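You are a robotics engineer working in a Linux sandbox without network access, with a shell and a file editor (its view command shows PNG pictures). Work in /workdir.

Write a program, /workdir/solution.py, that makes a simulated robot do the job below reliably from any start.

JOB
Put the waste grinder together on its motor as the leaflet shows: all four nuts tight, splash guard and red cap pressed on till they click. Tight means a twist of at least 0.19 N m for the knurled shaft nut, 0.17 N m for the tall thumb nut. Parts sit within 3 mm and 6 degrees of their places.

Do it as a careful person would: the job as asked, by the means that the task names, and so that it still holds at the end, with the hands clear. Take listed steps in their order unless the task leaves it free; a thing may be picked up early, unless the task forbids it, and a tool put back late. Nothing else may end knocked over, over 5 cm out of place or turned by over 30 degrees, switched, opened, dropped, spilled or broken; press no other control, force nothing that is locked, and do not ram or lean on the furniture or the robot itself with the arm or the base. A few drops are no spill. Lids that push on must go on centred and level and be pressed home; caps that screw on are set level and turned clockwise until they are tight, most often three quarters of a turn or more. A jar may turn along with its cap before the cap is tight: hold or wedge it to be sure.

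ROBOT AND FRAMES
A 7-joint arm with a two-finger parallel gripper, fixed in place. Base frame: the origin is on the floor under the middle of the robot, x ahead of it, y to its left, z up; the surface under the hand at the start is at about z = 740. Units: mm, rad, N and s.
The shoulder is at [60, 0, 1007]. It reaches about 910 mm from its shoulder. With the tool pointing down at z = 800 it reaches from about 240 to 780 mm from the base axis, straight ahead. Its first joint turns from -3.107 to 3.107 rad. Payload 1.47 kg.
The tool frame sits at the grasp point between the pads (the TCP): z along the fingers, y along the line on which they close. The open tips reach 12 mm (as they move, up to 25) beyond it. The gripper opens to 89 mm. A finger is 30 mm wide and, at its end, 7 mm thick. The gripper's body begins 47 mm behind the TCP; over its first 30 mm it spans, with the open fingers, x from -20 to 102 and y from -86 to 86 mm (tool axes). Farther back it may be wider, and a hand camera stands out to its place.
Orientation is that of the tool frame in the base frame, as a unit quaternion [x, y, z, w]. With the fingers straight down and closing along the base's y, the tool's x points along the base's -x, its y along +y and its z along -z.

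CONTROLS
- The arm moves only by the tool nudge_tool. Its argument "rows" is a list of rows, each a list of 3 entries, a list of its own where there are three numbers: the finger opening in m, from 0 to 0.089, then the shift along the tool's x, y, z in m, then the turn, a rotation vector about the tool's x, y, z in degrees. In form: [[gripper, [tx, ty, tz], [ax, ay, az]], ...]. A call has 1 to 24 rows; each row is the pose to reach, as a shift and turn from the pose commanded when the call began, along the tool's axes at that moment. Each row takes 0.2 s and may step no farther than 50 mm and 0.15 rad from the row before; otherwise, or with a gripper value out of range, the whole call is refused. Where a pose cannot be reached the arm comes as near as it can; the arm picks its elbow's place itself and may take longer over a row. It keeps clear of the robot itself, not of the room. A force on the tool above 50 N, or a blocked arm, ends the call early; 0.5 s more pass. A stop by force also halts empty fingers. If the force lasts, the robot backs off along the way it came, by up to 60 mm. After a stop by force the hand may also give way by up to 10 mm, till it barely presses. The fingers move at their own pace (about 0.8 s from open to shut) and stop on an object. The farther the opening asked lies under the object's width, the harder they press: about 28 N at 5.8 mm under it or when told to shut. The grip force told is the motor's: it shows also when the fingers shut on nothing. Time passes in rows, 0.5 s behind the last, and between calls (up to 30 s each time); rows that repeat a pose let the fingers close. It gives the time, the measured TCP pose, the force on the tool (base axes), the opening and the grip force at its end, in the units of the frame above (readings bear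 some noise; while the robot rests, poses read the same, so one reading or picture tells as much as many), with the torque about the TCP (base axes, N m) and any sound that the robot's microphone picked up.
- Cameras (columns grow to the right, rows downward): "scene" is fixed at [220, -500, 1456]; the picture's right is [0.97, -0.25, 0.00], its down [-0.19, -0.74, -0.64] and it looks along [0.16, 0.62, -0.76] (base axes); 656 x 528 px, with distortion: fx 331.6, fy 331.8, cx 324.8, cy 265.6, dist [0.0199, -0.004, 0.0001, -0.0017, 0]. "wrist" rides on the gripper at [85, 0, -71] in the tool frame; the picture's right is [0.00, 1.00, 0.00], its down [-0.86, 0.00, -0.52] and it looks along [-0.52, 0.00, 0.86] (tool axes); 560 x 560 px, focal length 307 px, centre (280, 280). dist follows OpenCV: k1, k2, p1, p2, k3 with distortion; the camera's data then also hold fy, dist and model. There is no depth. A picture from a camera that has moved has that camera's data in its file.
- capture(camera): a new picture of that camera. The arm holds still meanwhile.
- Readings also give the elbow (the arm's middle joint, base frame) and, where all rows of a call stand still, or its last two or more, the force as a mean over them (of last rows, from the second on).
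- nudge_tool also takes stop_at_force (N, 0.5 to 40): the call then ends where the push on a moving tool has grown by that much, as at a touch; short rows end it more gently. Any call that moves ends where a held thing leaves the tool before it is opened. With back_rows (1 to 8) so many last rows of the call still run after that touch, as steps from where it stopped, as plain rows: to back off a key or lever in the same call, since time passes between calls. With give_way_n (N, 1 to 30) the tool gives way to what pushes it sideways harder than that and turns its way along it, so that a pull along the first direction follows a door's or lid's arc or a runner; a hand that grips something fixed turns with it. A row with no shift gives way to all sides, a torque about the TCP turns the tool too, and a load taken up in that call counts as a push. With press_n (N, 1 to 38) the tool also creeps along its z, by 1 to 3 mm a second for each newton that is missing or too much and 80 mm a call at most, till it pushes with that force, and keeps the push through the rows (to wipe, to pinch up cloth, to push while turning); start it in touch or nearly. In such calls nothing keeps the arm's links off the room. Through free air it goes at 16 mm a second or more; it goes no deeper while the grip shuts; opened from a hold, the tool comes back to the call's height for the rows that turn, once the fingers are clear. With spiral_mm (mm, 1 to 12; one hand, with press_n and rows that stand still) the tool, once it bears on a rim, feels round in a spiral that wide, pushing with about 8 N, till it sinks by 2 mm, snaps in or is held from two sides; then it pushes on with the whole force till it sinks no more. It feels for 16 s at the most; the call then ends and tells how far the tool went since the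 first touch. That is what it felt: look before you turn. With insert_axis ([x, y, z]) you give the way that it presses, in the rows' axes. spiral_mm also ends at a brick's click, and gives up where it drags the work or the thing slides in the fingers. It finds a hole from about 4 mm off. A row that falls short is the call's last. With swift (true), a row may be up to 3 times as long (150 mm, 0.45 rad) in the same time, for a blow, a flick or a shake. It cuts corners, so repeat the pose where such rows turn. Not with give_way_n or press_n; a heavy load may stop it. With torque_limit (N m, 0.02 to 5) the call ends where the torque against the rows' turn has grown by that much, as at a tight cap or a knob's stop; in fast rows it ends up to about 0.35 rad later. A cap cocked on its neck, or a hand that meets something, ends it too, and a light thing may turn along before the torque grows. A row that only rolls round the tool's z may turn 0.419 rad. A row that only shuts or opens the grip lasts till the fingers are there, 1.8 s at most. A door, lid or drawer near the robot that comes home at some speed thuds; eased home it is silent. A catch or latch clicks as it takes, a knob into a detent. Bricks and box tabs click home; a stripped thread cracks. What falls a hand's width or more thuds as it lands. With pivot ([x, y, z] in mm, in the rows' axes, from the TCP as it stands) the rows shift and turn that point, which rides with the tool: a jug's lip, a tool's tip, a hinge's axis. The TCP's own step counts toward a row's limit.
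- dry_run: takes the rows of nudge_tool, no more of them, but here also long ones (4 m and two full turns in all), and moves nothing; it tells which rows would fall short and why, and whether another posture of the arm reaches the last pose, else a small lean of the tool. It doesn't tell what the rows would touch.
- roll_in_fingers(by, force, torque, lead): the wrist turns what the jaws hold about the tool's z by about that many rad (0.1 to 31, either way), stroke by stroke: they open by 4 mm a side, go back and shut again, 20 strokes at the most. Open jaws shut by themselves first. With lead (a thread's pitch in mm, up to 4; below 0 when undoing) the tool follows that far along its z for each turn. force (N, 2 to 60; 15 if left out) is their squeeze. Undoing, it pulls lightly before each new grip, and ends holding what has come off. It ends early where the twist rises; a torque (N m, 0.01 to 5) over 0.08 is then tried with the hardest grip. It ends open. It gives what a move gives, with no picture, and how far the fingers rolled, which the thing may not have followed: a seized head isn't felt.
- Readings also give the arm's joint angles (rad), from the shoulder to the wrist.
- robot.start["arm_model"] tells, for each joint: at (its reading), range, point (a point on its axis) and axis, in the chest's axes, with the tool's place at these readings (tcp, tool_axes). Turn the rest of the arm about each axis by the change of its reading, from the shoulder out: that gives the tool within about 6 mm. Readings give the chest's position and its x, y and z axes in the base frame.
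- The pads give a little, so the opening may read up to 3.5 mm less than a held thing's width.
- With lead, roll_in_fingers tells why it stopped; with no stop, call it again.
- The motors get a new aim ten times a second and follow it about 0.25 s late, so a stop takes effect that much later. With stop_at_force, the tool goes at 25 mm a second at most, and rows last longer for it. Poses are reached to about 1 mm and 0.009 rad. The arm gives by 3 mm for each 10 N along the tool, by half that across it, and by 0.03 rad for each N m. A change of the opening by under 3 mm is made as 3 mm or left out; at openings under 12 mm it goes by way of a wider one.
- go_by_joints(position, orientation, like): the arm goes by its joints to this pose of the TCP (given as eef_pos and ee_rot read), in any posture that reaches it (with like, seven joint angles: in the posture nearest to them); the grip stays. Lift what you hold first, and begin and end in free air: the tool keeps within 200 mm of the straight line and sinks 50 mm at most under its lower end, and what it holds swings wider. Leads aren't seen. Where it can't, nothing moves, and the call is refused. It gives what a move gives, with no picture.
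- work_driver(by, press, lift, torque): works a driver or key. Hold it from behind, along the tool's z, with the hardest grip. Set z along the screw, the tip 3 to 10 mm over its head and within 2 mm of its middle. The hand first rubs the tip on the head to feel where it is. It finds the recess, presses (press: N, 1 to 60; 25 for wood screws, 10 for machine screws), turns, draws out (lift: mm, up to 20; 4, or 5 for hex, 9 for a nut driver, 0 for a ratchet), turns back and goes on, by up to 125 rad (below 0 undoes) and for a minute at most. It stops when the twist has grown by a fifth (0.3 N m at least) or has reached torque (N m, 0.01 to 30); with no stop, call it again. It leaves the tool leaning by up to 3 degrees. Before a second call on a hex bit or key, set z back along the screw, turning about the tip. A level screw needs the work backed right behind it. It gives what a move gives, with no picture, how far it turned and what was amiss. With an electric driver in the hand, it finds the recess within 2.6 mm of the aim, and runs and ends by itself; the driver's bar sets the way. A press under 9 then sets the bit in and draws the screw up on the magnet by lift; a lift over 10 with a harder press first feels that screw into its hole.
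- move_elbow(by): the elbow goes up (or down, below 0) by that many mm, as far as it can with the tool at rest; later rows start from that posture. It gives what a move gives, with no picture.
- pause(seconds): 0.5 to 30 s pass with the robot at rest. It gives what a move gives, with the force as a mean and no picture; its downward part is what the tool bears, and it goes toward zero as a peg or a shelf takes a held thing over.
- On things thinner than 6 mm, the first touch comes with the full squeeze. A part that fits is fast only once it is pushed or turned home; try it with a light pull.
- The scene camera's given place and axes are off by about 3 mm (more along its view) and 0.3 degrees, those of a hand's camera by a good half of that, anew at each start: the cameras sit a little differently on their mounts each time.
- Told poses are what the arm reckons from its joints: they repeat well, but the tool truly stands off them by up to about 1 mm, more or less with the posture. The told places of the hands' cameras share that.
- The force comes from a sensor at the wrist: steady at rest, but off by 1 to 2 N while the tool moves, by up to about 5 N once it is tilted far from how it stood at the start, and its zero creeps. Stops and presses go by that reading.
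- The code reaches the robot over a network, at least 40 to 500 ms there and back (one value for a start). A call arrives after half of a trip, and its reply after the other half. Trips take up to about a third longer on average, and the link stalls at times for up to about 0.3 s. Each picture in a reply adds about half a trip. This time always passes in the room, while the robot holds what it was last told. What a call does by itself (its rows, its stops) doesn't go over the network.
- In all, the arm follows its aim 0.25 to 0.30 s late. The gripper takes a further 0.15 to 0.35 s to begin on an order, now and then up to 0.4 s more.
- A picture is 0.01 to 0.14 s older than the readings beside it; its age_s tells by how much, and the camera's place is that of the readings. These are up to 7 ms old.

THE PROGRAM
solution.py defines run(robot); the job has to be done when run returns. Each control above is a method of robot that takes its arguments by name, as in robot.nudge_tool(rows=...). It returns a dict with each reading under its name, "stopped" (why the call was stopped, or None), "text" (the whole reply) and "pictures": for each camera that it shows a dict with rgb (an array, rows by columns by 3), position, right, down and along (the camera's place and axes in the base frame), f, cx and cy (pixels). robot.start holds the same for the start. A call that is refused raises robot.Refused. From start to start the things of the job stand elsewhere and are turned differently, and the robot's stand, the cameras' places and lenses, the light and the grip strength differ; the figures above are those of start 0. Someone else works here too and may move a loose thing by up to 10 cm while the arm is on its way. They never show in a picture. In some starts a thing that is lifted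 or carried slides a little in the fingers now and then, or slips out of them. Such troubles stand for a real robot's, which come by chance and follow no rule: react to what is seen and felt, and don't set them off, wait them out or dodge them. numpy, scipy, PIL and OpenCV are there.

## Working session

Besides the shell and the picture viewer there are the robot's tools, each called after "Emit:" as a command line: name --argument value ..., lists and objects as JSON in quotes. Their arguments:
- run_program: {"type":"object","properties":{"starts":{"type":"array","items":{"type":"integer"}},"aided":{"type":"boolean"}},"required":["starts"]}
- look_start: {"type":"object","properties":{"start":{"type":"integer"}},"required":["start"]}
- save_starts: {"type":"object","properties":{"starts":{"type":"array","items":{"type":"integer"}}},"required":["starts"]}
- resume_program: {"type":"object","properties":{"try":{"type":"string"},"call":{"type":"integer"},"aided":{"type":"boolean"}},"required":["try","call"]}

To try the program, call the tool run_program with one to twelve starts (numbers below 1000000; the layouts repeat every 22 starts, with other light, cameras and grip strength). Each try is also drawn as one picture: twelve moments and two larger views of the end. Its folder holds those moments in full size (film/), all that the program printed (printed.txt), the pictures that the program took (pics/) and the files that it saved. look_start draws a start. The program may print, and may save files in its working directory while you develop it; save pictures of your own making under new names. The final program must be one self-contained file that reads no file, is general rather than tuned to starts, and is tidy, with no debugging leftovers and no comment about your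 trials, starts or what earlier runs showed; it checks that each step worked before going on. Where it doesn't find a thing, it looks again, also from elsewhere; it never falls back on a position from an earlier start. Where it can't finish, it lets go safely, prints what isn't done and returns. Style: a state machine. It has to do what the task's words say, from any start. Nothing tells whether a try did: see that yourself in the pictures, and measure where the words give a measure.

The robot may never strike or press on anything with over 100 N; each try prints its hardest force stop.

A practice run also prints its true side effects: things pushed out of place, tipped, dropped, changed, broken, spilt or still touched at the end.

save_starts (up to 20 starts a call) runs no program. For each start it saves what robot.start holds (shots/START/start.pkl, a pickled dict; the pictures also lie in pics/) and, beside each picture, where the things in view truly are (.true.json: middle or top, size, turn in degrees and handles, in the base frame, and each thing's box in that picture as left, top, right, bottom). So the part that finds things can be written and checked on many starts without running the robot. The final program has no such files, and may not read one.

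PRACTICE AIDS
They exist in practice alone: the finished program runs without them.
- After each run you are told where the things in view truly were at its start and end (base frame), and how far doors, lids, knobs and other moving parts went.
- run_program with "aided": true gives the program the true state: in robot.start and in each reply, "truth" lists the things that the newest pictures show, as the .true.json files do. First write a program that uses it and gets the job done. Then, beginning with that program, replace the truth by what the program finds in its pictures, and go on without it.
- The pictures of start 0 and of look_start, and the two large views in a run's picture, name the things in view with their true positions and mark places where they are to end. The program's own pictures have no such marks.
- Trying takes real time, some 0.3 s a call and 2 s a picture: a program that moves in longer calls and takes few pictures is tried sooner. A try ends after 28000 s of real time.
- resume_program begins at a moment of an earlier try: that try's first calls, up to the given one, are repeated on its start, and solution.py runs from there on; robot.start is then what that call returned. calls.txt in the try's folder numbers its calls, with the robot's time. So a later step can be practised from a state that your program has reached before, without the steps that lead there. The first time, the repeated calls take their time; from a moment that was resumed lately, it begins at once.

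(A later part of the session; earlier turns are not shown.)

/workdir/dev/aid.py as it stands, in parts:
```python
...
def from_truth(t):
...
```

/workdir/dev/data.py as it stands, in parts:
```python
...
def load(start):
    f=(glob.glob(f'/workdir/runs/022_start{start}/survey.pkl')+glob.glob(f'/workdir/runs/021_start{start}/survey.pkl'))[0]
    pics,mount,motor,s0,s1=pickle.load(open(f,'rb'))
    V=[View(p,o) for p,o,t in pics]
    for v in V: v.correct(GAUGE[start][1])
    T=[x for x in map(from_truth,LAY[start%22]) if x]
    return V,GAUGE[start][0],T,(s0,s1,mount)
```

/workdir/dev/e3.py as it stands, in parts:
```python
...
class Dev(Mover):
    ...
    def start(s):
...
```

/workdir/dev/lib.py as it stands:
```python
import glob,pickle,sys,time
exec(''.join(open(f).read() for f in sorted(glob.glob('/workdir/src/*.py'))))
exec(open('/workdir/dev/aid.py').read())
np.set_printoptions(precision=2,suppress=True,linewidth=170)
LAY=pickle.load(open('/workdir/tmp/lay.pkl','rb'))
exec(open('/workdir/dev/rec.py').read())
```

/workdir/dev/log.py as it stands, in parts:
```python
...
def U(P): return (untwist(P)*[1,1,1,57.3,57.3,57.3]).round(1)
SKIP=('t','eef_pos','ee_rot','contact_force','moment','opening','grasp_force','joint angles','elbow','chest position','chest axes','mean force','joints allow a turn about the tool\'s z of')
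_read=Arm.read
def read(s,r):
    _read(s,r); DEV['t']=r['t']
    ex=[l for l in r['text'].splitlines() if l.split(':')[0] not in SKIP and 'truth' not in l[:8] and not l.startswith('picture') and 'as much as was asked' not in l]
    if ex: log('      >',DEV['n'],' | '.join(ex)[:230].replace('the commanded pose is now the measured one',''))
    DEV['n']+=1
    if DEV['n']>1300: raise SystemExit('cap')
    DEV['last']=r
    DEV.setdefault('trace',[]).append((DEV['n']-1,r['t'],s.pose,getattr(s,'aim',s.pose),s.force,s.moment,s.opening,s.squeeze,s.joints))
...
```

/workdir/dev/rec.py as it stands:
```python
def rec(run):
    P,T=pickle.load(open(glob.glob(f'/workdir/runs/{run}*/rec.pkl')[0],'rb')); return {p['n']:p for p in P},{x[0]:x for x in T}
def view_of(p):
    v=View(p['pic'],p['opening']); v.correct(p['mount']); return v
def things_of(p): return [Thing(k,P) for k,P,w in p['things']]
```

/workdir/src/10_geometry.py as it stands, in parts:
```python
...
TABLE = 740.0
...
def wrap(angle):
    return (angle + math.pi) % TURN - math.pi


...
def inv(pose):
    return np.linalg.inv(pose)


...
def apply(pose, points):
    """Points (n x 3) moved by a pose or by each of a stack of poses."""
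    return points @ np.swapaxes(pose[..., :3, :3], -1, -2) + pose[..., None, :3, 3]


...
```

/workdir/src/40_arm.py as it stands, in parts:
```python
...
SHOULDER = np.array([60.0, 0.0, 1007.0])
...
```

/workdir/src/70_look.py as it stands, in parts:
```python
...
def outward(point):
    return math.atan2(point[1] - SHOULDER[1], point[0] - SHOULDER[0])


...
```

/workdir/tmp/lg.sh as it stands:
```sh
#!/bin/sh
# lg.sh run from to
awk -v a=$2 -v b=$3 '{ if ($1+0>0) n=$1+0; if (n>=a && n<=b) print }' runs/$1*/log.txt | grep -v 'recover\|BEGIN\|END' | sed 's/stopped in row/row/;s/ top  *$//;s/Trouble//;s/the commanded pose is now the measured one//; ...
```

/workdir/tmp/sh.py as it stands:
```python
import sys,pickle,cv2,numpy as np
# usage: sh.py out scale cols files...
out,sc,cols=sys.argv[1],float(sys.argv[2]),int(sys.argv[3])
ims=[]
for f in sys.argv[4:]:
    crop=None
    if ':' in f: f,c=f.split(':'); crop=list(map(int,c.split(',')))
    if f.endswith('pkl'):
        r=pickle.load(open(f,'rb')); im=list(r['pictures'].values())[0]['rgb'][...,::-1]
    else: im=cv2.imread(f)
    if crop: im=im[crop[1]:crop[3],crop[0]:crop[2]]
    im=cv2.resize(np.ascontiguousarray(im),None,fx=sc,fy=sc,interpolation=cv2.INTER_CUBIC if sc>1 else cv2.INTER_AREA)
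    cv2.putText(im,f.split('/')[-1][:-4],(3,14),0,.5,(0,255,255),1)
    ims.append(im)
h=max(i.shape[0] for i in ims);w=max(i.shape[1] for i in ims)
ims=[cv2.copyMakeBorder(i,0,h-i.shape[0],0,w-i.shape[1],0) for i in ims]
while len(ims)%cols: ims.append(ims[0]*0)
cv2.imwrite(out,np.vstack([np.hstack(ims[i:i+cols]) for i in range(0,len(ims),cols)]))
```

Emit:
run_program --starts '[45,49,51,55,57,59,60,62,64,65,69,70]' --aided true

```text
start 45: the program ran to its end; ended at 2000 s after 928 calls; force stops 0; side effects: none; picture: runs/027_start45/film.png
truly, at the start (base frame, mm): shaft seal middle [365.0, 312.0, 744.0], turned 147.0 degrees; shaft spacer middle [545.0, 661.0, 745.0], turned 12.0 degrees; spinning plate middle [569.0, 373.0, 748.0], turned -151.0 degrees; swivel lug middle [388.0, 267.0, 746.0], turned -81.0 degrees; swivel lug middle [317.0, 369.0, 746.0], turned 93.0 degrees; grind ring middle [761.0, 413.0, 760.0], turned 30.0 degrees; grinder hopper middle [316.0, 685.0, 781.0], turned 44.0 degrees; knurled shaft nut middle [399.0, 397.0, 748.0], turned -91.0 degrees; tall thumb nut middle [644.0, 243.0, 750.0], turned -62.0 degrees; tall thumb nut middle [302.0, 442.0, 751.0], turned 21.0 degrees; tall thumb nut middle [729.0, 278.0, 751.0], turned -30.0 degrees; splash guard middle [160.0, 596.0, 748.0], turned 48.0 degrees; inlet cap middle [319.0, 495.0, 749.0], turned 128.0 degrees; grinder motor middle [465.0, 536.0, 814.0], turned -45.0 degrees; nut holder middle [497.0, 250.0, 751.0], turned -45.0 degrees
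truly, at the end (base frame, mm): spinning plate middle [455.0, 525.0, 870.0], turned -142.0 degrees; swivel lug middle [431.0, 553.0, 870.0], turned 131.0 degrees; swivel lug middle [479.0, 498.0, 870.0], turned -48.0 degrees; grinder hopper middle [460.0, 530.0, 896.0], turned -46.0 degrees; knurled shaft nut middle [454.0, 525.0, 886.0], turned -93.0 degrees; tall thumb nut middle [380.0, 561.0, 888.0], turned 41.0 degrees; tall thumb nut middle [513.0, 583.0, 888.0], turned 140.0 degrees; tall thumb nut middle [488.0, 451.0, 888.0], turned -18.0 degrees; splash guard middle [455.0, 525.0, 935.0], turned 0.0 degrees; inlet cap middle [408.0, 479.0, 923.0], turned -23.0 degrees; grinder motor middle [465.0, 536.0, 814.0], turned -45.0 degrees; nut holder middle [501.0, 250.0, 751.0], turned -43.0 degrees; leaflet middle [628.0, 792.0, 873.0], turned -50.0 degrees
Trouble: the lug does not go onto its seat
Trouble: the ring does not go onto its seat
Trouble: the ring does not go onto its seat
Trouble: the ring does not go onto its seat
The grinder is together.

start 49: the program ran to its end; ended at 1974 s after 827 calls; force stops 0; side effects: none; picture: runs/027_start49/film.png
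truly, at the start (base frame, mm): shaft seal middle [445.0, 341.0, 744.0], turned -130.0 degrees; shaft spacer middle [265.0, 416.0, 745.0], turned -35.0 degrees; spinning plate middle [675.0, 315.0, 748.0], turned -32.0 degrees; swivel lug middle [629.0, 210.0, 746.0], turned 15.0 degrees; swivel lug middle [354.0, 420.0, 746.0], turned -108.0 degrees; grind ring middle [853.0, 337.0, 760.0], turned -50.0 degrees; grinder hopper middle [421.0, 646.0, 781.0], turned -41.0 degrees; knurled shaft nut middle [782.0, 234.0, 748.0], turned -100.0 degrees; tall thumb nut middle [423.0, 248.0, 750.0], turned -83.0 degrees; tall thumb nut middle [509.0, 297.0, 750.0], turned -122.0 degrees; tall thumb nut middle [624.0, 99.0, 750.0], turned 163.0 degrees; splash guard middle [292.0, 514.0, 748.0], turned 159.0 degrees; inlet cap middle [389.0, 450.0, 749.0], turned 141.0 degrees; nut holder middle [568.0, 179.0, 751.0], turned -45.0 degrees; housing seal middle [713.0, 41.0, 743.0], turned -45.0 degrees
truly, at the end (base frame, mm): spinning plate middle [526.0, 453.0, 870.0], turned -51.0 degrees; swivel lug middle [503.0, 482.0, 870.0], turned 130.0 degrees; swivel lug middle [550.0, 424.0, 870.0], turned -52.0 degrees; grind ring middle [527.0, 454.0, 863.0], turned 25.0 degrees; grinder hopper middle [532.0, 458.0, 896.0], turned -45.0 degrees; knurled shaft nut middle [526.0, 454.0, 886.0], turned 174.0 degrees; tall thumb nut middle [584.0, 512.0, 888.0], turned -106.0 degrees; tall thumb nut middle [451.0, 488.0, 888.0], turned 16.0 degrees; tall thumb nut middle [561.0, 379.0, 888.0], turned 2.0 degrees; splash guard middle [527.0, 453.0, 935.0], turned 130.0 degrees; inlet cap middle [480.0, 406.0, 923.0], turned 22.0 degrees; grinder motor middle [536.0, 464.0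, 814.0], turned -45.0 degrees; nut holder middle [566.0, 179.0, 751.0], turned -44.0 degrees; leaflet middle [713.0, 679.0, 873.0], turned -40.0 degrees
Trouble: the lug does not go onto its seat
Trouble: the lug does not go onto its seat
The grinder is together.

start 51: the program ran to its end; ended at 1253 s after 689 calls; force stops 0; side effects: none; picture: runs/027_start51/film.png
truly, at the start (base frame, mm): shaft seal middle [379.0, 483.0, 744.0], turned 13.0 degrees; spinning plate middle [474.0, 39.0, 748.0], turned -178.0 degrees; swivel lug middle [378.0, 72.0, 746.0], turned 66.0 degrees; swivel lug middle [505.0, 137.0, 746.0], turned -35.0 degrees; grind ring middle [611.0, 158.0, 760.0], turned 179.0 degrees; grinder hopper middle [553.0, 586.0, 781.0], turned -26.0 degrees; knurled shaft nut middle [325.0, 273.0, 748.0], turned 147.0 degrees; tall thumb nut middle [330.0, 22.0, 750.0], turned 114.0 degrees; tall thumb nut middle [357.0, 376.0, 750.0], turned -114.0 degrees; tall thumb nut middle [385.0, 135.0, 751.0], turned -153.0 degrees; splash guard middle [355.0, 592.0, 748.0], turned -179.0 degrees; inlet cap middle [616.0, 317.0, 749.0], turned 128.0 degrees; inlet elbow middle [455.0, -70.0, 755.0], turned -90.0 degrees; resin cartridge middle [573.0, -65.0, 795.0], turned -90.0 degrees; nut holder middle [328.0, 125.0, 751.0], turned -90.0 degrees; housing seal middle [333.0, -75.0, 743.0], turned -90.0 degrees
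truly, at the end (base frame, mm): spinning plate middle [494.0, 350.0, 870.0], turned -94.0 degrees; swivel lug middle [490.0, 313.0, 870.0], turned -95.0 degrees; swivel lug middle [496.0, 387.0, 870.0], turned 88.0 degrees; grind ring middle [494.0, 349.0, 863.0], turned -121.0 degrees; grinder hopper middle [502.0, 351.0, 896.0], turned -90.0 degrees; knurled shaft nut middle [493.0, 350.0, 886.0], turned 162.0 degrees; tall thumb nut middle [465.0, 273.0, 888.0], turned -17.0 degrees; tall thumb nut middle [575.0, 350.0, 888.0], turned -108.0 degrees; tall thumb nut middle [465.0, 427.0, 888.0], turned 69.0 degrees; splash guard middle [494.0, 351.0, 935.0], turned 165.0 degrees; inlet cap middle [428.0, 351.0, 923.0], turned 173.0 degrees; grinder motor middle [508.0, 350.0, 814.0], turned -90.0 degrees; nut holder middle [333.0, 121.0, 751.0], turned -86.0 degrees; leaflet middle [822.0, 326.0, 873.0], turned -86.0 degrees
The grinder is together.

start 55: the program did not end by itself; ended at 57 s after 32 calls; force stops 0; side effects: none; picture: runs/027_start55/film.png
truly, at the start (base frame, mm): shaft seal middle [321.0, 437.0, 744.0], turned 25.0 degrees; shaft spacer middle [500.0, 460.0, 745.0], turned -158.0 degrees; spinning plate middle [537.0, 351.0, 748.0], turned 39.0 degrees; swivel lug middle [168.0, 492.0, 746.0], turned -10.0 degrees; swivel lug middle [545.0, 177.0, 746.0], turned -65.0 degrees; grind ring middle [655.0, 487.0, 760.0], turned -35.0 degrees; grinder hopper middle [321.0, 768.0, 781.0], turned -160.0 degrees; knurled shaft nut middle [281.0, 539.0, 748.0], turned 123.0 degrees; tall thumb nut middle [216.0, 540.0, 750.0], turned -52.0 degrees; tall thumb nut middle [586.0, 248.0, 750.0], turned 146.0 degrees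; tall thumb nut middle [362.0, 337.0, 751.0], turned -73.0 degrees; splash guard middle [120.0, 627.0, 748.0], turned -43.0 degrees; inlet cap middle [229.0, 480.0, 749.0], turned 112.0 degrees; nut holder middle [462.0, 285.0, 751.0], turned -45.0 degrees; housing seal middle [607.0, 147.0, 743.0], turned -45.0 degrees; inlet elbow middle [690.0, 237.0, 755.0], turned -45.0 degrees
truly, at the end (base frame, mm): shaft seal middle [321.0, 437.0, 744.0], turned 25.0 degrees; shaft spacer middle [500.0, 460.0, 745.0], turned -158.0 degrees; spinning plate middle [537.0, 351.0, 748.0], turned 39.0 degrees; swivel lug middle [168.0, 492.0, 746.0], turned -10.0 degrees; swivel lug middle [545.0, 177.0, 746.0], turned -65.0 degrees; grind ring middle [655.0, 487.0, 760.0], turned -35.0 degrees; grinder hopper middle [321.0, 768.0, 781.0], turned -160.0 degrees; knurled shaft nut middle [281.0, 539.0, 748.0], turned 123.0 degrees; tall thumb nut middle [216.0, 540.0, 750.0], turned -52.0 degrees; tall thumb nut middle [586.0, 248.0, 750.0], turned 146.0 degrees; tall thumb nut middle [362.0, 337.0, 751.0], turned -73.0 degrees; splash guard middle [120.0, 627.0, 748.0], turned -43.0 degrees; inlet cap middle [229.0, 480.0, 749.0], turned 112.0 degrees; grinder motor middle [430.0, 571.0, 814.0], turned -45.0 degrees

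start 57: the program ran to its end; ended at 1439 s after 752 calls; force stops 0; side effects: none; picture: runs/027_start57/film.png
truly, at the start (base frame, mm): shaft seal middle [380.0, 240.0, 744.0], turned 148.0 degrees; shaft spacer middle [323.0, 230.0, 745.0], turned 30.0 degrees; spinning plate middle [501.0, 204.0, 748.0], turned -45.0 degrees; swivel lug middle [253.0, 330.0, 746.0], turned 40.0 degrees; swivel lug middle [303.0, 284.0, 746.0], turned 120.0 degrees; grind ring middle [616.0, 307.0, 760.0], turned 170.0 degrees; grinder hopper middle [287.0, 587.0, 781.0], turned -43.0 degrees; knurled shaft nut middle [537.0, 86.0, 748.0], turned 72.0 degrees; tall thumb nut middle [417.0, 139.0, 755.0], turned 72.0 degrees; tall thumb nut middle [646.0, 162.0, 751.0], turned 168.0 degrees; tall thumb nut middle [310.0, 180.0, 751.0], turned 99.0 degrees; splash guard middle [163.0, 411.0, 748.0], turned -27.0 degrees; inlet cap middle [234.0, 276.0, 749.0], turned -65.0 degrees; grinder motor middle [394.0, 394.0, 814.0], turned -45.0 degrees; leaflet middle [524.0, 657.0, 873.0], turned -48.0 degrees
truly, at the end (base frame, mm): grinder hopper middle [390.0, 389.0, 896.0], turned -45.0 degrees; tall thumb nut middle [416.0, 139.0, 755.0], turned 78.0 degrees; tall thumb nut middle [310.0, 419.0, 888.0], turned -20.0 degrees; tall thumb nut middle [442.0, 442.0, 888.0], turned 107.0 degrees; splash guard middle [158.0, 468.0, 748.0], turned -27.0 degrees; inlet cap middle [747.0, 108.0, 749.0], turned 173.0 degrees; grinder motor middle [394.0, 394.0, 814.0], turned -45.0 degrees; leaflet middle [524.0, 657.0, 873.0], turned -48.0 degrees
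Trouble: stopped while lifting: stopped in row 7: the held thing left the tool; the commanded pose is now the measured one
Trouble: the cap met something on its way down
Not done: thumb nut, guard, cap

start 59: the program ran to its end; ended at 937 s after 469 calls; force stops 8, the hardest at 52 N; side effects: none; picture: runs/027_start59/film.png
truly, at the start (base frame, mm): shaft seal middle [351.0, -280.0, 744.0], turned -56.0 degrees; shaft spacer middle [33.0, -491.0, 745.0], turned -114.0 degrees; spinning plate middle [190.0, -595.0, 748.0], turned -84.0 degrees; swivel lug middle [304.0, -382.0, 746.0], turned 66.0 degrees; swivel lug middle [337.0, -334.0, 746.0], turned 121.0 degrees; grind ring middle [370.0, -635.0, 760.0], turned -147.0 degrees; grinder hopper middle [624.0, -332.0, 781.0], turned -124.0 degrees; knurled shaft nut middle [284.0, -245.0, 748.0], turned 153.0 degrees; tall thumb nut middle [139.0, -447.0, 755.0], turned 127.0 degrees; tall thumb nut middle [68.0, -550.0, 751.0], turned -150.0 degrees; tall thumb nut middle [300.0, -486.0, 750.0], turned 91.0 degrees; splash guard middle [453.0, -154.0, 748.0], turned 63.0 degrees; inlet cap middle [523.0, -83.0, 749.0], turned 121.0 degrees
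truly, at the end (base frame, mm): spinning plate middle [419.0, -419.0, 870.0], turned -135.0 degrees; swivel lug middle [447.0, -392.0, 870.0], turned 44.0 degrees; swivel lug middle [356.0, -395.0, 746.0], turned 55.0 degrees; grind ring middle [370.0, -635.0, 760.0], turned -147.0 degrees; grinder hopper middle [624.0, -332.0, 781.0], turned -124.0 degrees; knurled shaft nut middle [236.0, -476.0, 748.0], turned 150.0 degrees; tall thumb nut middle [68.0, -550.0, 751.0], turned -150.0 degrees; tall thumb nut middle [196.0, -563.0, 750.0], turned -136.0 degrees; nut holder middle [164.0, -441.0, 751.0], turned -120.0 degrees; grinder motor middle [429.0, -430.0, 814.0], turned -135.0 degrees; inlet elbow middle [95.0, -690.0, 755.0], turned -135.0 degrees; housing seal middle [6.0, -607.0, 743.0], turned -135.0 degrees; resin cartridge middle [182.0, -769.0, 795.0], turned -135.0 degrees; sediment cartridge middle [130.0, -822.0, 795.0], turned -135.0 degrees; housing seal middle [-56.0, -668.0, 743.0], turned -135.0 degrees; leaflet middle [589.0, -689.0, 873.0], turned -137.0 degrees
Trouble: stopped on the way: the force on the tool passed its limit at 50 N (the readings are from after the stop); the commanded pose is now the measured one
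Trouble: stopped on the way: the force on the tool passed its limit at 50 N (the readings are from after the stop); the commanded pose is now the measured one
Trouble: stopped on the way: the force on the tool passed its limit at 51 N (the readings are from after the stop); the commanded pose is now the measured one
Trouble: stopped on the way: the force on the tool passed its limit at 50 N (the readings are from after the stop); the commanded pose is now the measured one
Trouble: stopped on the way: the force on the tool passed its limit at 50 N (the readings are from after the stop); the commanded pose is now the measured one
Trouble: stopped on the way: the force on the tool passed its limit at 50 N (the readings are from after the stop); the commanded pose is now the measured one
Trouble: stopped on the way: the held thing left the tool; the commanded pose is now the measured one
Trouble: stopped while lifting: stopped in row 6: the held thing left the tool; the commanded pose is now the measured one
Trouble: the shaft nut is not in the fingers
Trouble: stopped on the way: stopped in row 1: the held thing left the tool; the commanded pose is now the measured one
Trouble: stopped while lifting: stopped in row 6: the held thing left the tool; the commanded pose is now the measured one
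Not done: lug, shaft nut, ring, hopper, thumb nut, thumb nut, thumb nut, guard, cap

start 60: the program ran to its end; ended at 1517 s after 790 calls; force stops 0; side effects: none; picture: runs/027_start60/film.png
truly, at the start (base frame, mm): shaft seal middle [358.0, 389.0, 744.0], turned 6.0 degrees; shaft spacer middle [529.0, 404.0, 745.0], turned 79.0 degrees; spinning plate middle [584.0, 274.0, 748.0], turned 153.0 degrees; swivel lug middle [300.0, 345.0, 746.0], turned -88.0 degrees; swivel lug middle [239.0, 576.0, 746.0], turned -165.0 degrees; grind ring middle [629.0, 453.0, 760.0], turned -48.0 degrees; grinder hopper middle [354.0, 722.0, 781.0], turned -41.0 degrees; knurled shaft nut middle [403.0, 293.0, 748.0], turned 44.0 degrees; tall thumb nut middle [255.0, 383.0, 751.0], turned 163.0 degrees; tall thumb nut middle [471.0, 325.0, 751.0], turned -83.0 degrees; tall thumb nut middle [417.0, 342.0, 750.0], turned 145.0 degrees; splash guard middle [132.0, 585.0, 748.0], turned 38.0 degrees; inlet cap middle [314.0, 563.0, 749.0], turned 146.0 degrees; grinder motor middle [430.0, 500.0, 814.0], turned -45.0 degrees; nut holder middle [462.0, 214.0, 751.0], turned -45.0 degrees
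truly, at the end (base frame, mm): grinder hopper middle [425.0, 496.0, 896.0], turned -45.0 degrees; tall thumb nut middle [152.0, 105.0, 56.0], turned -27.0 degrees; tall thumb nut middle [477.0, 548.0, 888.0], turned -3.0 degrees; tall thumb nut middle [345.0, 525.0, 888.0], turned 145.0 degrees; splash guard middle [132.0, 585.0, 748.0], turned 38.0 degrees; inlet cap middle [314.0, 563.0, 749.0], turned 146.0 degrees; grinder motor middle [430.0, 500.0, 814.0], turned -45.0 degrees
Trouble: stopped while lifting: stopped in row 10: the held thing left the tool; the commanded pose is now the measured one
Trouble: no thumb nut is to be seen
Trouble: no thumb nut is to be seen
Trouble: no thumb nut is to be seen
Trouble: no thumb nut is to be seen
Trouble: no thumb nut is to be seen
Trouble: no thumb nut is to be seen
Not done: thumb nut, guard, cap

start 62: the program ran to its end; ended at 1260 s after 661 calls; force stops 0; side effects: none; picture: runs/027_start62/film.png
truly, at the start (base frame, mm): shaft seal middle [287.0, 430.0, 744.0], turned 121.0 degrees; shaft spacer middle [312.0, 558.0, 745.0], turned -112.0 degrees; spinning plate middle [487.0, 82.0, 748.0], turned 91.0 degrees; swivel lug middle [621.0, 270.0, 746.0], turned -127.0 degrees; swivel lug middle [314.0, 272.0, 746.0], turned 60.0 degrees; grind ring middle [444.0, -66.0, 760.0], turned -82.0 degrees; grinder hopper middle [568.0, 491.0, 781.0], turned -84.0 degrees; knurled shaft nut middle [556.0, -44.0, 748.0], turned -40.0 degrees; tall thumb nut middle [375.0, 227.0, 751.0], turned 141.0 degrees; tall thumb nut middle [355.0, 145.0, 750.0], turned -159.0 degrees; tall thumb nut middle [294.0, 188.0, 750.0], turned -159.0 degrees; splash guard middle [387.0, 463.0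, 748.0], turned -33.0 degrees; inlet cap middle [646.0, 179.0, 749.0], turned -158.0 degrees; inlet elbow middle [455.0, -170.0, 755.0], turned -90.0 degrees; resin cartridge middle [573.0, -165.0, 795.0], turned -90.0 degrees; nut holder middle [328.0, 25.0, 751.0], turned -90.0 degrees
truly, at the end (base frame, mm): spinning plate middle [493.0, 251.0, 870.0], turned 87.0 degrees; swivel lug middle [491.0, 213.0, 870.0], turned -95.0 degrees; swivel lug middle [495.0, 288.0, 870.0], turned 90.0 degrees; grinder hopper middle [501.0, 250.0, 896.0], turned -90.0 degrees; knurled shaft nut middle [493.0, 250.0, 886.0], turned 37.0 degrees; tall thumb nut middle [465.0, 173.0, 888.0], turned 52.0 degrees; tall thumb nut middle [465.0, 327.0, 888.0], turned 103.0 degrees; tall thumb nut middle [575.0, 250.0, 888.0], turned -48.0 degrees; splash guard middle [494.0, 250.0, 935.0], turned -46.0 degrees; inlet cap middle [428.0, 250.0, 923.0], turned -112.0 degrees; grinder motor middle [508.0, 250.0, 814.0], turned -90.0 degrees; nut holder middle [329.0, 22.0, 751.0], turned -90.0 degrees; leaflet middle [802.0, 192.0, 873.0], turned -91.0 degrees
Trouble: the spacer is not in the fingers
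The grinder is together.

start 64: the program ran to its end; ended at 709 s after 334 calls; force stops 0; side effects: sd lug1 on the floor; picture: runs/027_start64/film.png
truly, at the start (base frame, mm): shaft seal middle [197.0, 417.0, 744.0], turned -123.0 degrees; shaft spacer middle [336.0, 209.0, 745.0], turned 9.0 degrees; spinning plate middle [576.0, 160.0, 748.0], turned -48.0 degrees; swivel lug middle [307.0, 389.0, 746.0], turned 36.0 degrees; swivel lug middle [348.0, 340.0, 746.0], turned -46.0 degrees; grind ring middle [685.0, 299.0, 760.0], turned -35.0 degrees; grinder hopper middle [314.0, 611.0, 781.0], turned -45.0 degrees; knurled shaft nut middle [224.0, 486.0, 748.0], turned 10.0 degrees; tall thumb nut middle [278.0, 327.0, 751.0], turned 161.0 degrees; tall thumb nut middle [546.0, 293.0, 751.0], turned -52.0 degrees; tall thumb nut middle [473.0, 227.0, 751.0], turned 170.0 degrees; splash guard middle [122.0, 531.0, 748.0], turned 102.0 degrees; inlet cap middle [406.0, 280.0, 749.0], turned 96.0 degrees; nut holder middle [462.0, 144.0, 751.0], turned -45.0 degrees
truly, at the end (base frame, mm): spinning plate middle [420.0, 419.0, 870.0], turned 13.0 degrees; swivel lug middle [394.0, 445.0, 870.0], turned 135.0 degrees; swivel lug middle [-705.0, -284.0, 5.0], turned -38.0 degrees; grind ring middle [685.0, 299.0, 760.0], turned -35.0 degrees; grinder hopper middle [314.0, 611.0, 781.0], turned -45.0 degrees; knurled shaft nut middle [224.0, 486.0, 748.0], turned 10.0 degrees; tall thumb nut middle [278.0, 327.0, 751.0], turned 161.0 degrees; tall thumb nut middle [546.0, 293.0, 751.0], turned -52.0 degrees; tall thumb nut middle [473.0, 227.0, 751.0], turned 170.0 degrees; splash guard middle [586.0, 176.0, 748.0], turned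 42.0 degrees; inlet cap middle [406.0, 280.0, 749.0], turned 96.0 degrees; grinder motor middle [430.0, 430.0, 814.0], turned -45.0 degrees; leaflet middle [593.0, 671.0, 873.0], turned -39.0 degrees
Trouble: stopped while lifting: stopped in row 8: the held thing left the tool; the commanded pose is now the measured one
Trouble: stopped while lifting: stopped in row 7: the held thing left the tool; the commanded pose is now the measured one
Trouble: no lug is to be seen
Trouble: no lug is to be seen
Trouble: no lug is to be seen
Not done: lug, shaft nut, ring, hopper, thumb nut, thumb nut, thumb nut, guard, cap

start 65: the program ran to its end; ended at 1634 s after 818 calls; force stops 0; side effects: none; picture: runs/027_start65/film.png
truly, at the start (base frame, mm): shaft seal middle [329.0, 415.0, 744.0], turned 71.0 degrees; shaft spacer middle [443.0, 273.0, 745.0], turned -69.0 degrees; spinning plate middle [506.0, -35.0, 748.0], turned -141.0 degrees; swivel lug middle [353.0, 306.0, 746.0], turned -116.0 degrees; swivel lug middle [436.0, 115.0, 746.0], turned 97.0 degrees; grind ring middle [665.0, -63.0, 760.0], turned -88.0 degrees; grinder hopper middle [632.0, 362.0, 781.0], turned -102.0 degrees; knurled shaft nut middle [341.0, 259.0, 748.0], turned 65.0 degrees; tall thumb nut middle [702.0, 101.0, 751.0], turned 33.0 degrees; tall thumb nut middle [545.0, -187.0, 751.0], turned 63.0 degrees; tall thumb nut middle [383.0, 121.0, 750.0], turned 121.0 degrees; splash guard middle [450.0, 380.0, 748.0], turned -150.0 degrees; inlet cap middle [354.0, 195.0, 749.0], turned 97.0 degrees; grinder motor middle [557.0, 150.0, 814.0], turned -90.0 degrees
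truly, at the end (base frame, mm): spinning plate middle [545.0, 146.0, 870.0], turned -89.0 degrees; swivel lug middle [544.0, 183.0, 870.0], turned 92.0 degrees; swivel lug middle [546.0, 109.0, 870.0], turned -90.0 degrees; grinder hopper middle [553.0, 147.0, 896.0], turned -85.0 degrees; knurled shaft nut middle [545.0, 146.0, 886.0], turned 102.0 degrees; tall thumb nut middle [511.0, 220.0, 888.0], turned 51.0 degrees; tall thumb nut middle [627.0, 153.0, 888.0], turned -92.0 degrees; tall thumb nut middle [524.0, 67.0, 888.0], turned 89.0 degrees; splash guard middle [546.0, 146.0, 935.0], turned -176.0 degrees; inlet cap middle [480.0, 141.0, 923.0], turned 76.0 degrees; grinder motor middle [560.0, 147.0, 814.0], turned -85.0 degrees; nut holder middle [376.0, -74.0, 751.0], turned -90.0 degrees; leaflet middle [871.0, 30.0, 873.0], turned -92.0 degrees
Trouble: the fingers met something by the lug
Trouble: stopped while lifting: stopped in row 7: the held thing left the tool; the commanded pose is now the measured one
Trouble: the thumb nut does not go onto its seat
The grinder is together.

start 69: the program did not end by itself; ended at 46 s after 32 calls; force stops 0; side effects: none; picture: runs/027_start69/film.png
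truly, at the start (base frame, mm): shaft seal middle [310.0, 183.0, 744.0], turned -11.0 degrees; shaft spacer middle [321.0, 279.0, 745.0], turned 95.0 degrees; spinning plate middle [444.0, -57.0, 748.0], turned -91.0 degrees; swivel lug middle [290.0, 379.0, 746.0], turned -95.0 degrees; swivel lug middle [369.0, 199.0, 746.0], turned 8.0 degrees; grind ring middle [608.0, -79.0, 760.0], turned -113.0 degrees; grinder hopper middle [577.0, 396.0, 781.0], turned -78.0 degrees; knurled shaft nut middle [621.0, 33.0, 748.0], turned -59.0 degrees; tall thumb nut middle [328.0, 67.0, 750.0], turned -168.0 degrees; tall thumb nut middle [342.0, -206.0, 750.0], turned 168.0 degrees; tall thumb nut middle [260.0, -202.0, 750.0], turned -99.0 degrees; splash guard middle [379.0, 403.0, 748.0], turned 39.0 degrees; inlet cap middle [363.0, 18.0, 749.0], turned 8.0 degrees; nut holder middle [328.0, -75.0, 751.0], turned -90.0 degrees; inlet elbow middle [455.0, -270.0, 755.0], turned -90.0 degrees; housing seal middle [333.0, -275.0, 743.0], turned -90.0 degrees
truly, at the end (base frame, mm): shaft seal middle [310.0, 183.0, 744.0], turned -11.0 degrees; shaft spacer middle [321.0, 279.0, 745.0], turned 95.0 degrees; spinning plate middle [444.0, -57.0, 748.0], turned -91.0 degrees; swivel lug middle [290.0, 379.0, 746.0], turned -95.0 degrees; swivel lug middle [369.0, 199.0, 746.0], turned 8.0 degrees; grind ring middle [608.0, -79.0, 760.0], turned -113.0 degrees; grinder hopper middle [577.0, 396.0, 781.0], turned -78.0 degrees; knurled shaft nut middle [621.0, 33.0, 748.0], turned -59.0 degrees; tall thumb nut middle [328.0, 67.0, 750.0], turned -168.0 degrees; tall thumb nut middle [342.0, -206.0, 750.0], turned 168.0 degrees; tall thumb nut middle [260.0, -202.0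, 750.0], turned -99.0 degrees; splash guard middle [379.0, 403.0, 748.0], turned 39.0 degrees; inlet cap middle [363.0, 18.0, 749.0], turned 8.0 degrees; grinder motor middle [507.0, 150.0, 814.0], turned -90.0 degrees; leaflet middle [800.0, 225.0, 873.0], turned -93.0 degrees

start 70: the program ran to its end; ended at 1788 s after 803 calls; force stops 0; side effects: none; picture: runs/027_start70/film.png
truly, at the start (base frame, mm): shaft seal middle [286.0, 420.0, 744.0], turned -50.0 degrees; shaft spacer middle [338.0, 148.0, 745.0], turned -109.0 degrees; spinning plate middle [470.0, 66.0, 748.0], turned 0.0 degrees; swivel lug middle [372.0, 210.0, 746.0], turned -81.0 degrees; swivel lug middle [377.0, 389.0, 746.0], turned 74.0 degrees; grind ring middle [608.0, -37.0, 760.0], turned -104.0 degrees; grinder hopper middle [596.0, 463.0, 781.0], turned 5.0 degrees; knurled shaft nut middle [267.0, 51.0, 748.0], turned 97.0 degrees; tall thumb nut middle [350.0, 289.0, 750.0], turned 28.0 degrees; tall thumb nut middle [374.0, 216.0, 760.0], turned 87.0 degrees; tall thumb nut middle [481.0, -65.0, 751.0], turned -39.0 degrees; splash guard middle [398.0, 486.0, 748.0], turned -62.0 degrees; inlet cap middle [632.0, 193.0, 749.0], turned -29.0 degrees; grinder motor middle [507.0, 250.0, 814.0], turned -90.0 degrees; nut holder middle [328.0, 25.0, 751.0], turned -90.0 degrees
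truly, at the end (base frame, mm): spinning plate middle [493.0, 250.0, 870.0], turned 85.0 degrees; swivel lug middle [489.0, 213.0, 870.0], turned -97.0 degrees; swivel lug middle [496.0, 287.0, 870.0], turned 85.0 degrees; grinder hopper middle [501.0, 250.0, 896.0], turned -90.0 degrees; knurled shaft nut middle [493.0, 250.0, 886.0], turned 170.0 degrees; tall thumb nut middle [575.0, 250.0, 888.0], turned -1.0 degrees; tall thumb nut middle [465.0, 327.0, 888.0], turned 60.0 degrees; tall thumb nut middle [465.0, 173.0, 888.0], turned -14.0 degrees; splash guard middle [494.0, 250.0, 935.0], turned -77.0 degrees; inlet cap middle [428.0, 250.0, 923.0], turned -28.0 degrees; grinder motor middle [508.0, 250.0, 814.0], turned -90.0 degrees; nut holder middle [327.0, 24.0, 751.0], turned -90.0 degrees; leaflet middle [824.0, 286.0, 873.0], turned -93.0 degrees
The grinder is together.
```

```bash
cd /workdir; for s in 55 69; do echo == $s; tail -c 900 runs/027_start$s/log.txt; tail -3 runs/027_start$s/printed.txt; tail -2 runs/027_start$s/calls.txt; done; grep -h 'BEGIN\|END' runs/027_*/log.txt | paste - - | cut -c1-90
```

```text
== 55
BEGIN 13:26:40
   1 find_motor 0.61 [419.  561.3 740.   -0.   -0.   45.3] [-1.4 -2.1 -0.4 -0.3 -0.1 -0. ] ERR[-0.6 0.8 0.0] yaw0.3  (4s)
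31 56.0 s go_by_joints
32 56.4 s capture
== 69
BEGIN 13:26:45
   1 find_motor 0.62 [493.2 150.5 740.    0.   -0.    0.5] [ 0.9  0.9 -3.4 -0.2 -0.2 -0.2] ERR[1.0 0.7 -0.0] yaw0.5  (4s)
31 46.0 s go_by_joints
32 46.1 s capture
BEGIN 13:26:12	END 14:27:34 calls 929 t 2000.2 cpu 100
BEGIN 13:25:51	END 14:26:26 calls 825 t 1973.5 cpu 93
BEGIN 13:26:45	END 14:05:39 calls 690 t 1253.3 cpu 102
BEGIN 13:26:40	BEGIN 13:26:12
END 14:06:09 calls 752 t 1438.8 cpu 184	BEGIN 13:25:53
END 13:47:46 calls 462 t 937.4 cpu 180	BEGIN 13:26:46
END 14:08:59 calls 790 t 1516.5 cpu 158	BEGIN 13:25:52
END 14:03:36 calls 662 t 1259.7 cpu 93	BEGIN 13:25:53
END 13:44:27 calls 335 t 708.5 cpu 123	BEGIN 13:26:14
END 14:13:53 calls 816 t 1633.8 cpu 125	BEGIN 13:26:45
BEGIN 13:26:10	END 14:18:40 calls 804 t 1788.0 cpu 115
```

```bash
cd /workdir
free -m | head -2; cat /sys/fs/cgroup/memory.max 2>/dev/null; tmp/lg.sh 027_start59 30 470 | grep -v 'grip open\|check \|survey' | cut -c1-150 | head -70
```

```text
               total        used        free      shared  buff/cache   available
Mem:            3984         328        3465          13         422        3655
 > 37 stops so far: 6, the hardest at 52 N
 > 38 stops so far: 6, the hardest at 52 N
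 > 39 stops so far: 6, the hardest at 52 N
 > 41 stops so far: 6, the hardest at 52 N
 > 43 stops so far: 6, the hardest at 52 N
 > 45 stops so far: 7, the hardest at 52 N | stopped: the force on the tool passed its limit at 50 N (the readings are from after the stop); 
 37 find_motor TROUBLE ('stopped on the way: the force on the tool passed its limit at 50 N (the readings are from after the stop); ') open 88.9 sq 0.
 > 46 stops so far: 7, the hardest at 52 N
 > 47 stops so far: 7, the hardest at 52 N
 > 48 stops so far: 7, the hardest at 52 N
 > 50 stops so far: 7, the hardest at 52 N
 > 52 stops so far: 7, the hardest at 52 N
 > 54 stops so far: 8, the hardest at 52 N | stopped: the force on the tool passed its limit at 50 N (the readings are from after the stop); 
 46 find_motor TROUBLE ('stopped on the way: the force on the tool passed its limit at 50 N (the readings are from after the stop); ') open 88.9 sq 0.
 > 55 stops so far: 8, the hardest at 52 N
 > 56 stops so far: 8, the hardest at 52 N
 > 57 stops so far: 8, the hardest at 52 N
 > 59 stops so far: 8, the hardest at 52 N
 > 61 stops so far: 8, the hardest at 52 N
 > 63 stops so far: 8, the hardest at 52 N
 > 64 stops so far: 8, the hardest at 52 N
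 > 66 stops so far: 8, the hardest at 52 N
 > 68 stops so far: 8, the hardest at 52 N
 55 find_motor 0.64 [419.9 -419. 740. 0 0 -45.2] [0.1 -1.7 -3.4 0 0.1 0.1] ERR[1.3 0.5 -0.0] yaw-0.2 (12s)
 > 70 stops so far: 8, the hardest at 52 N
 > 72 stops so far: 8, the hardest at 52 N
 > 74 stops so far: 8, the hardest at 52 N
 > 76 stops so far: 8, the hardest at 52 N
 > 78 stops so far: 8, the hardest at 52 N
 > 80 stops so far: 8, the hardest at 52 N
 > 82 stops so far: 8, the hardest at 52 N
 > 84 stops so far: 8, the hardest at 52 N
 > 86 stops so far: 8, the hardest at 52 N
 88 plan == thumb nut -> table cost -2.0 lean 9 j7 -1.0 (4s)
 > 88 stops so far: 8, the hardest at 52 N
 > 89 stops so far: 8, the hardest at 52 N
 > 90 stops so far: 8, the hardest at 52 N
 > 92 stops so far: 8, the hardest at 52 N
 88 approach 0.72/230 off 3.0 ERR[0.8 1.3 -2.8] tilt96 top thu38 
 > 94 stops so far: 8, the hardest at 52 N
 > 95 stops so far: 8, the hardest at 52 N
 > 96 stops so far: 8, the hardest at 52 N
 > 98 stops so far: 8, the hardest at 52 N
 > 99 stops so far: 8, the hardest at 52 N
 > 100 stops so far: 8, the hardest at 52 N
 > 101 stops so far: 8, the hardest at 52 N
 > 103 stops so far: 8, the hardest at 52 N
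 102 align hand 0.83 0.6 [0.2 0 -0.6 0 0.4 -0.1] ERR[0.8 2.8 -2.5] tilt83 
 > 104 stops so far: 8, the hardest at 52 N
 104 seat n1 over -2.7 dxy [2.7 -0.4] F [0.4 0.2 0.3] 
 > 105 stops so far: 8, the hardest at 52 N
 > 106 stops so far: 8, the hardest at 52 N
 108 plan == seal -> motor cost 5.5 lean 0 j7 1.1 
 > 108 stops so far: 8, the hardest at 52 N
 > 109 stops so far: 8, the hardest at 52 N
 > 110 stops so far: 8, the hardest at 52 N
 > 112 stops so far: 8, the hardest at 52 N
 108 approach 0.74/89 off 1.4 ERR[-0.1 0.4 0.5]
 > 114 stops so far: 8, the hardest at 52 N
 > 115 stops so far: 8, the hardest at 52 N
 > 116 stops so far: 8, the hardest at 52 N
 > 118 stops so far: 8, the hardest at 52 N
 > 119 stops so far: 8, the hardest at 52 N
 > 120 stops so far: 8, the hardest at 52 N
 > 122 stops so far: 8, the hardest at 52 N
 121 align hand 0.70 0.8 [-0.5 -0.3 0.4 0 0.3 0 ] ERR[0.9 -0.1 -0.7] | base 0.61/484 [0.1 -0.1 0 ] ERR[1.2 0.4 -0.0] yaw-0.2 
 > 123 stops so far: 8, the hardest at 52 N
 123 seat n1 over -0.5 dxy [-0.2 -0.3] F [-0.2 0.5 0.5] 
 > 124 stops so far: 8, the hardest at 52 N
 > 125 stops so far: 8, the hardest at 52 N
```

```bash
cd /workdir; sed -i "s/SKIP=('t',/SKIP=('stops so far','t',/" dev/log.py; sed -i "s/| grep -v 'recover/| grep -v '[0-9] N\$' | grep -v 'recover/" tmp/lg.sh; cat > tmp/u5.py <<'E'
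exec(open('/workdir/dev/lib.py').read())
P,T=rec(sys.argv[1])
for n in range(int(sys.argv[2]),int(sys.argv[3])):
    if n in T: x=T[n]; print(n,x[2][:3,3].round(),'axis',x[2][:3,2].round(2),'F',x[4].round(),'q',x[8].round(2))
E
python3 tmp/u5.py 027_start59 0 20;python3 tmp/u5.py 027_start59 54 70; python3 tmp/sh.py tmp/a.png 1 3 runs/027_start59/film/0[0-2]*.png; ls runs/027_start59/pics | head -5
```

```text
0 [ 320.   20. 1179.] axis [ 0.  0. -1.] F [0. 0. 0.] q [ 1.6  -1.05 -0.56  1.91 -0.58  2.12 -2.17]
1 [ 329.   22. 1157.] axis [ 0.  0. -1.] F [-0.  0.  0.] q [ 1.6  -1.08 -0.6   1.98 -0.61  2.07 -2.17]
2 [ 330.   21. 1157.] axis [-0. -0. -1.] F [0. 0. 0.] q [ 0.08 -0.63  0.    2.05 -0.    1.73  0.  ]
3 [ 389.   26. 1216.] axis [ 0.71  0.06 -0.7 ] F [0. 1. 0.] q [ 0.08 -1.03 -0.    2.44  0.    0.94 -0.  ]
5 [ 389.   26. 1217.] axis [ 0.49  0.52 -0.7 ] F [0. 0. 0.] q [-0.44 -0.78  0.    2.22  0.76  1.44 -1.26]
7 [ 366.   28. 1183.] axis [ 0.48 -0.23 -0.85] F [-0. -0.  0.] q [ 0.41 -0.87 -0.01  2.28 -0.43  1.36  0.86]
9 [ 372.   22. 1185.] axis [ 0.46 -0.24 -0.85] F [-2. -1.  1.] q [ 0.39 -0.84 -0.01  2.26 -0.42  1.36  0.78]
10 [ 329.   19. 1156.] axis [ 0.46 -0.24 -0.85] F [-0. -0.  0.] q [ 0.39 -1.02  0.02  2.41 -0.4   1.4   0.8 ]
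11 [ 329.   19. 1157.] axis [ 0. -0. -1.] F [ 0.  0. -0.] q [ 0.07 -0.64  0.    2.05 -0.    1.73 -0.  ]
12 [ 389.   23. 1217.] axis [ 0.72  0.05 -0.7 ] F [-0.  0.  1.] q [ 0.07 -1.04 -0.    2.44  0.    0.94 -0.  ]
14 [ 389.   24. 1218.] axis [ 0.49  0.52 -0.7 ] F [0. 0. 0.] q [-0.44 -0.78  0.    2.22  0.76  1.44 -1.26]
16 [ 374.   16. 1191.] axis [ 0.53 -0.35 -0.77] F [-5. -3.  0.] q [ 0.46 -0.87  0.    2.31 -0.6   1.36  0.88]
18 [ 383.   10. 1189.] axis [ 0.51 -0.35 -0.79] F [-0.  0.  1.] q [ 0.42 -0.84 -0.01  2.29 -0.57  1.35  0.76]
19 [ 330.    8. 1156.] axis [ 0.5  -0.36 -0.79] F [-0.  0.  1.] q [ 0.43 -1.04  0.05  2.46 -0.54  1.4   0.78]
54 [ 395.  -26. 1213.] axis [ 0.47 -0.51 -0.72] F [-3. -1.  2.] q [ 0.43 -0.76 -0.01  2.21 -0.74  1.43  1.15]
55 [ 329.  -21. 1157.] axis [ 0.47 -0.52 -0.71] F [-1.  0.  1.] q [ 0.45 -1.02  0.07  2.48 -0.69  1.48  1.21]
56 [ 329.  -21. 1157.] axis [-0. -0. -1.] F [-0.  0. -0.] q [-0.07 -0.63 -0.    2.05 -0.    1.73  0.  ]
57 [ 389.  -25. 1217.] axis [ 0.72 -0.05 -0.69] F [-0.  0.  0.] q [-0.07 -1.04 -0.    2.44 -0.01  0.93  0.01]
59 [ 389.  -25. 1217.] axis [ 0.56  0.45 -0.7 ] F [0. 1. 0.] q [-0.58 -0.78 -0.    2.22  0.75  1.44 -1.26]
61 [ 389.  -25. 1217.] axis [ 0.49 -0.53 -0.69] F [-1.  0.  0.] q [ 0.43 -0.78  0.01  2.23 -0.76  1.44  1.26]
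63 [ 470. -170. 1104.] axis [ 0.06 -0.37 -0.93] F [-0.  0. -0.] q [-0.19 -0.25 -0.02  1.99 -0.38  1.28 -0.42]
64 [ 417. -415.  945.] axis [-0. -0. -1.] F [-0.  0.  0.] q [-0.83  0.27 -0.04  1.76  0.01  1.11 -2.11]
66 [ 417. -415.  945.] axis [-0.  0. -1.] F [-0.  0. -0.] q [-0.81  0.28 -0.06  1.75  0.02  1.11 -0.01]
68 [ 417. -415.  945.] axis [ 0. -0. -1.] F [0. 0. 0.] q [-0.82  0.27 -0.04  1.76  0.01  1.1   2.09]
000_scene.json
000_scene.png
000_wrist.json
000_wrist.png
005_wrist.json
```

View /workdir/tmp/a.png

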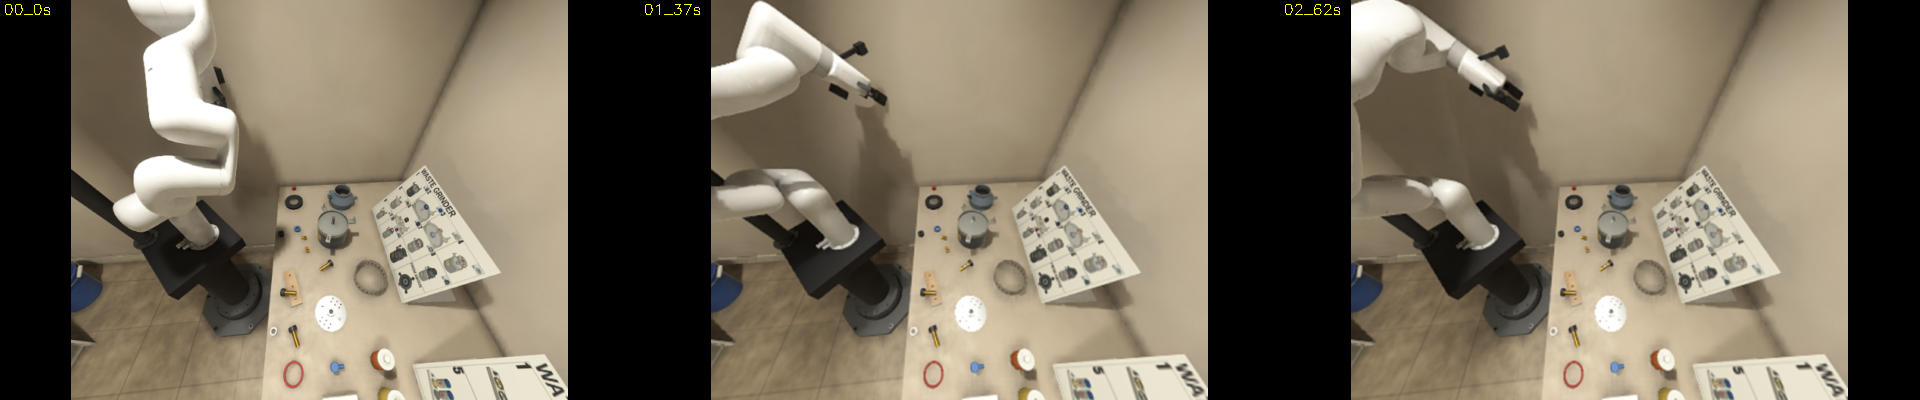

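```bash
cd /workdir; cat > tmp/u6.py <<'E'
exec(open('/workdir/dev/lib.py').read())
import json,os
for s in list(range(22))+[44,46,47,48,45,49,51,55,57,59,60,62,64,65,69,70]:
    f=glob.glob(f'shots/{s}/start.pkl')
    if f: S=pickle.load(open(f[0],'rb')); c=S['pictures']['scene']; e=S['eef_pos']
    else:
        g=glob.glob(f'runs/*_start{s}/pics/000_scene.json')
        if not g: continue
        c=json.load(open(g[0])); e=[0,0,0]
    M=[x for x in LAY[s%22] if x['name']=='grinder motor']
    if not M: print(s,'no motor'); continue
    B=from_truth(M[0]).pose
    p=np.array(c['position']); a=np.array(c['along']); hit=p+a*(TABLE-p[2])/a[2]
    I=inv(B); sh=apply(I,SHOULDER[None])[0]
    print(s,'cam',apply(I,p[None])[0].round(),'hit',apply(I,hit[None])[0][:2].round(),'shoulder',sh[:2].round(),'eef',apply(I,np.array(e)[None])[0].round(),'dir err %.0f'%math.degrees(wrap(outward(hit)-outward(B[:3,3]))))
E
python3 tmp/u6.py
```

```text
0 cam [-272. -550.  716.] hit [-123.   35.] shoulder [-432.  -50.] eef [-120.  -89.  364.] dir err 9
1 cam [-764. -687.  716.] hit [-181. -194.] shoulder [-651.  -93.] eef [-290.   16.  399.] dir err -20
2 cam [149. 177. 716.] hit [-177.   51.] shoulder [-551.  -42.] eef [-282.  203.  339.] dir err 10
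3 cam [ -92. -650.  556.] hit [-358.  180.] shoulder [-432. -150.] eef [-93. -65. 429.] dir err 58
4 cam [-272. -750.  722.] hit [-168.  141.] shoulder [-432. -250.] eef [-268.   57.  438.] dir err 26
5 cam [-870. -692.  556.] hit [157.  29.] shoulder [-651.    8.] eef [-243.   96.  426.] dir err 2
6 cam [-372. -550.  556.] hit [182.  74.] shoulder [-532.  -50.] eef [-210.  211.  339.] dir err 4
7 cam [-442. -850.  556.] hit [418.  35.] shoulder [-432. -350.] eef [-121. -119.  379.] dir err -15
8 cam [-272. -650.  560.] hit [352.  33.] shoulder [-432.    0.] eef [-101.  -25.  391.] dir err 2
9 cam [-84.  98. 716.] hit [-229.  151.] shoulder [-550. -142.] eef [-289.  182.  391.] dir err 28
10 cam [-847. -565.  556.] hit [948. 352.] shoulder [-501.    8.] eef [-296. -305.  356.] dir err 14
11 cam [-764. -736.  556.] hit [ -22. -374.] shoulder [-651. -142.] eef [-233.  111.  384.] dir err -33
12 cam [ 72. 204. 716.] hit [-185. -165.] shoulder [-501. -142.] eef [ -42. -237.  408.] dir err -20
13 cam [-34. 198. 716.] hit [-32. -85.] shoulder [-500.  -42.] eef [-195. -113.  352.] dir err -10
14 cam [ 43. -29. 716.] hit [ -53. -208.] shoulder [-550. -142.] eef [-142.  -94.  424.] dir err -22
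15 cam [ 149. -177.  716.] hit [-237.  -79.] shoulder [-551.   42.] eef [-128.   66.  381.] dir err -17
16 cam [ -7.  21. 722.] hit [-291.   80.] shoulder [-601.  -92.] eef [-197.  170.  407.] dir err 20
17 cam [ -7.  71. 716.] hit [-267.  -52.] shoulder [-601.  -42.] eef [-301.  161.  361.] dir err -6
18 cam [-442. -750.  716.] hit [-252.  270.] shoulder [-432. -250.] eef [-65.   2. 378.] dir err 41
19 cam [-372. -650.  556.] hit [-175.  156.] shoulder [-532.    0.] eef [-197. -191.  335.] dir err 24
20 cam [149. 177. 716.] hit [-153.   33.] shoulder [-551.  -42.] eef [-207.  183.  411.] dir err 6
21 cam [-492. -650.  556.] hit [711. 246.] shoulder [-482. -150.] eef [-121.  117.  431.] dir err 1
44 cam [-442. -700.  716.] hit [326. -58.] shoulder [-432.  -50.] eef [-117.  220.  355.] dir err -7
46 cam [149. 177. 716.] hit [-226.  -15.] shoulder [-551.  -42.] eef [-160. -138.  332.] dir err 0
47 cam [ -92. -650.  716.] hit [211.  48.] shoulder [-432. -150.] eef [-239.  186.  361.] dir err -2
48 cam [-272. -750.  562.] hit [-11. -26.] shoulder [-432. -250.] eef [-115.   18.  329.] dir err -2
45 cam [-764. -687.  556.] hit [-90. 364.] shoulder [-651.  -93.] eef [-259.  -13.  336.] dir err 31
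49 cam [-764. -586.  556.] hit [ 208. 1468.] shoulder [-651.    8.] eef [-371. -226.  346.] dir err 60
51 cam [-272. -850.  556.] hit [-564.  227.] shoulder [-432. -350.] eef [-103. -311.  424.] dir err 64
55 cam [ 49.  77. 716.] hit [-241. -151.] shoulder [-651. -142.] eef [-247. -224.  349.] dir err -14
57 cam [-741. -509.  556.] hit [-265.  138.] shoulder [-500.  -42.] eef [-20. -29. 378.] dir err 33
59 cam [ -99. -424.  716.] hit [-51. 216.] shoulder [-551.   42.] eef [-382.  240.  439.] dir err 24
60 cam [-714. -686.  722.] hit [ 98. 687.] shoulder [-601.  -92.] eef [-184.   59.  353.] dir err 39
62 cam [-442. -750.  556.] hit [  0. -85.] shoulder [-432. -250.] eef [-108. -322.  402.] dir err -9
64 cam [-770. -742.  556.] hit [-272.  321.] shoulder [-551.  -42.] eef [-275. -268.  431.] dir err 48
65 cam [-492. -650.  556.] hit [438. 775.] shoulder [-482. -150.] eef [-154.  212.  378.] dir err 28
69 cam [-272. -650.  556.] hit [161.   7.] shoulder [-432. -150.] eef [-121. -275.  396.] dir err -4
70 cam [-442. -750.  722.] hit [431. 145.] shoulder [-432. -250.] eef [-141.   13.  383.] dir err -5
```

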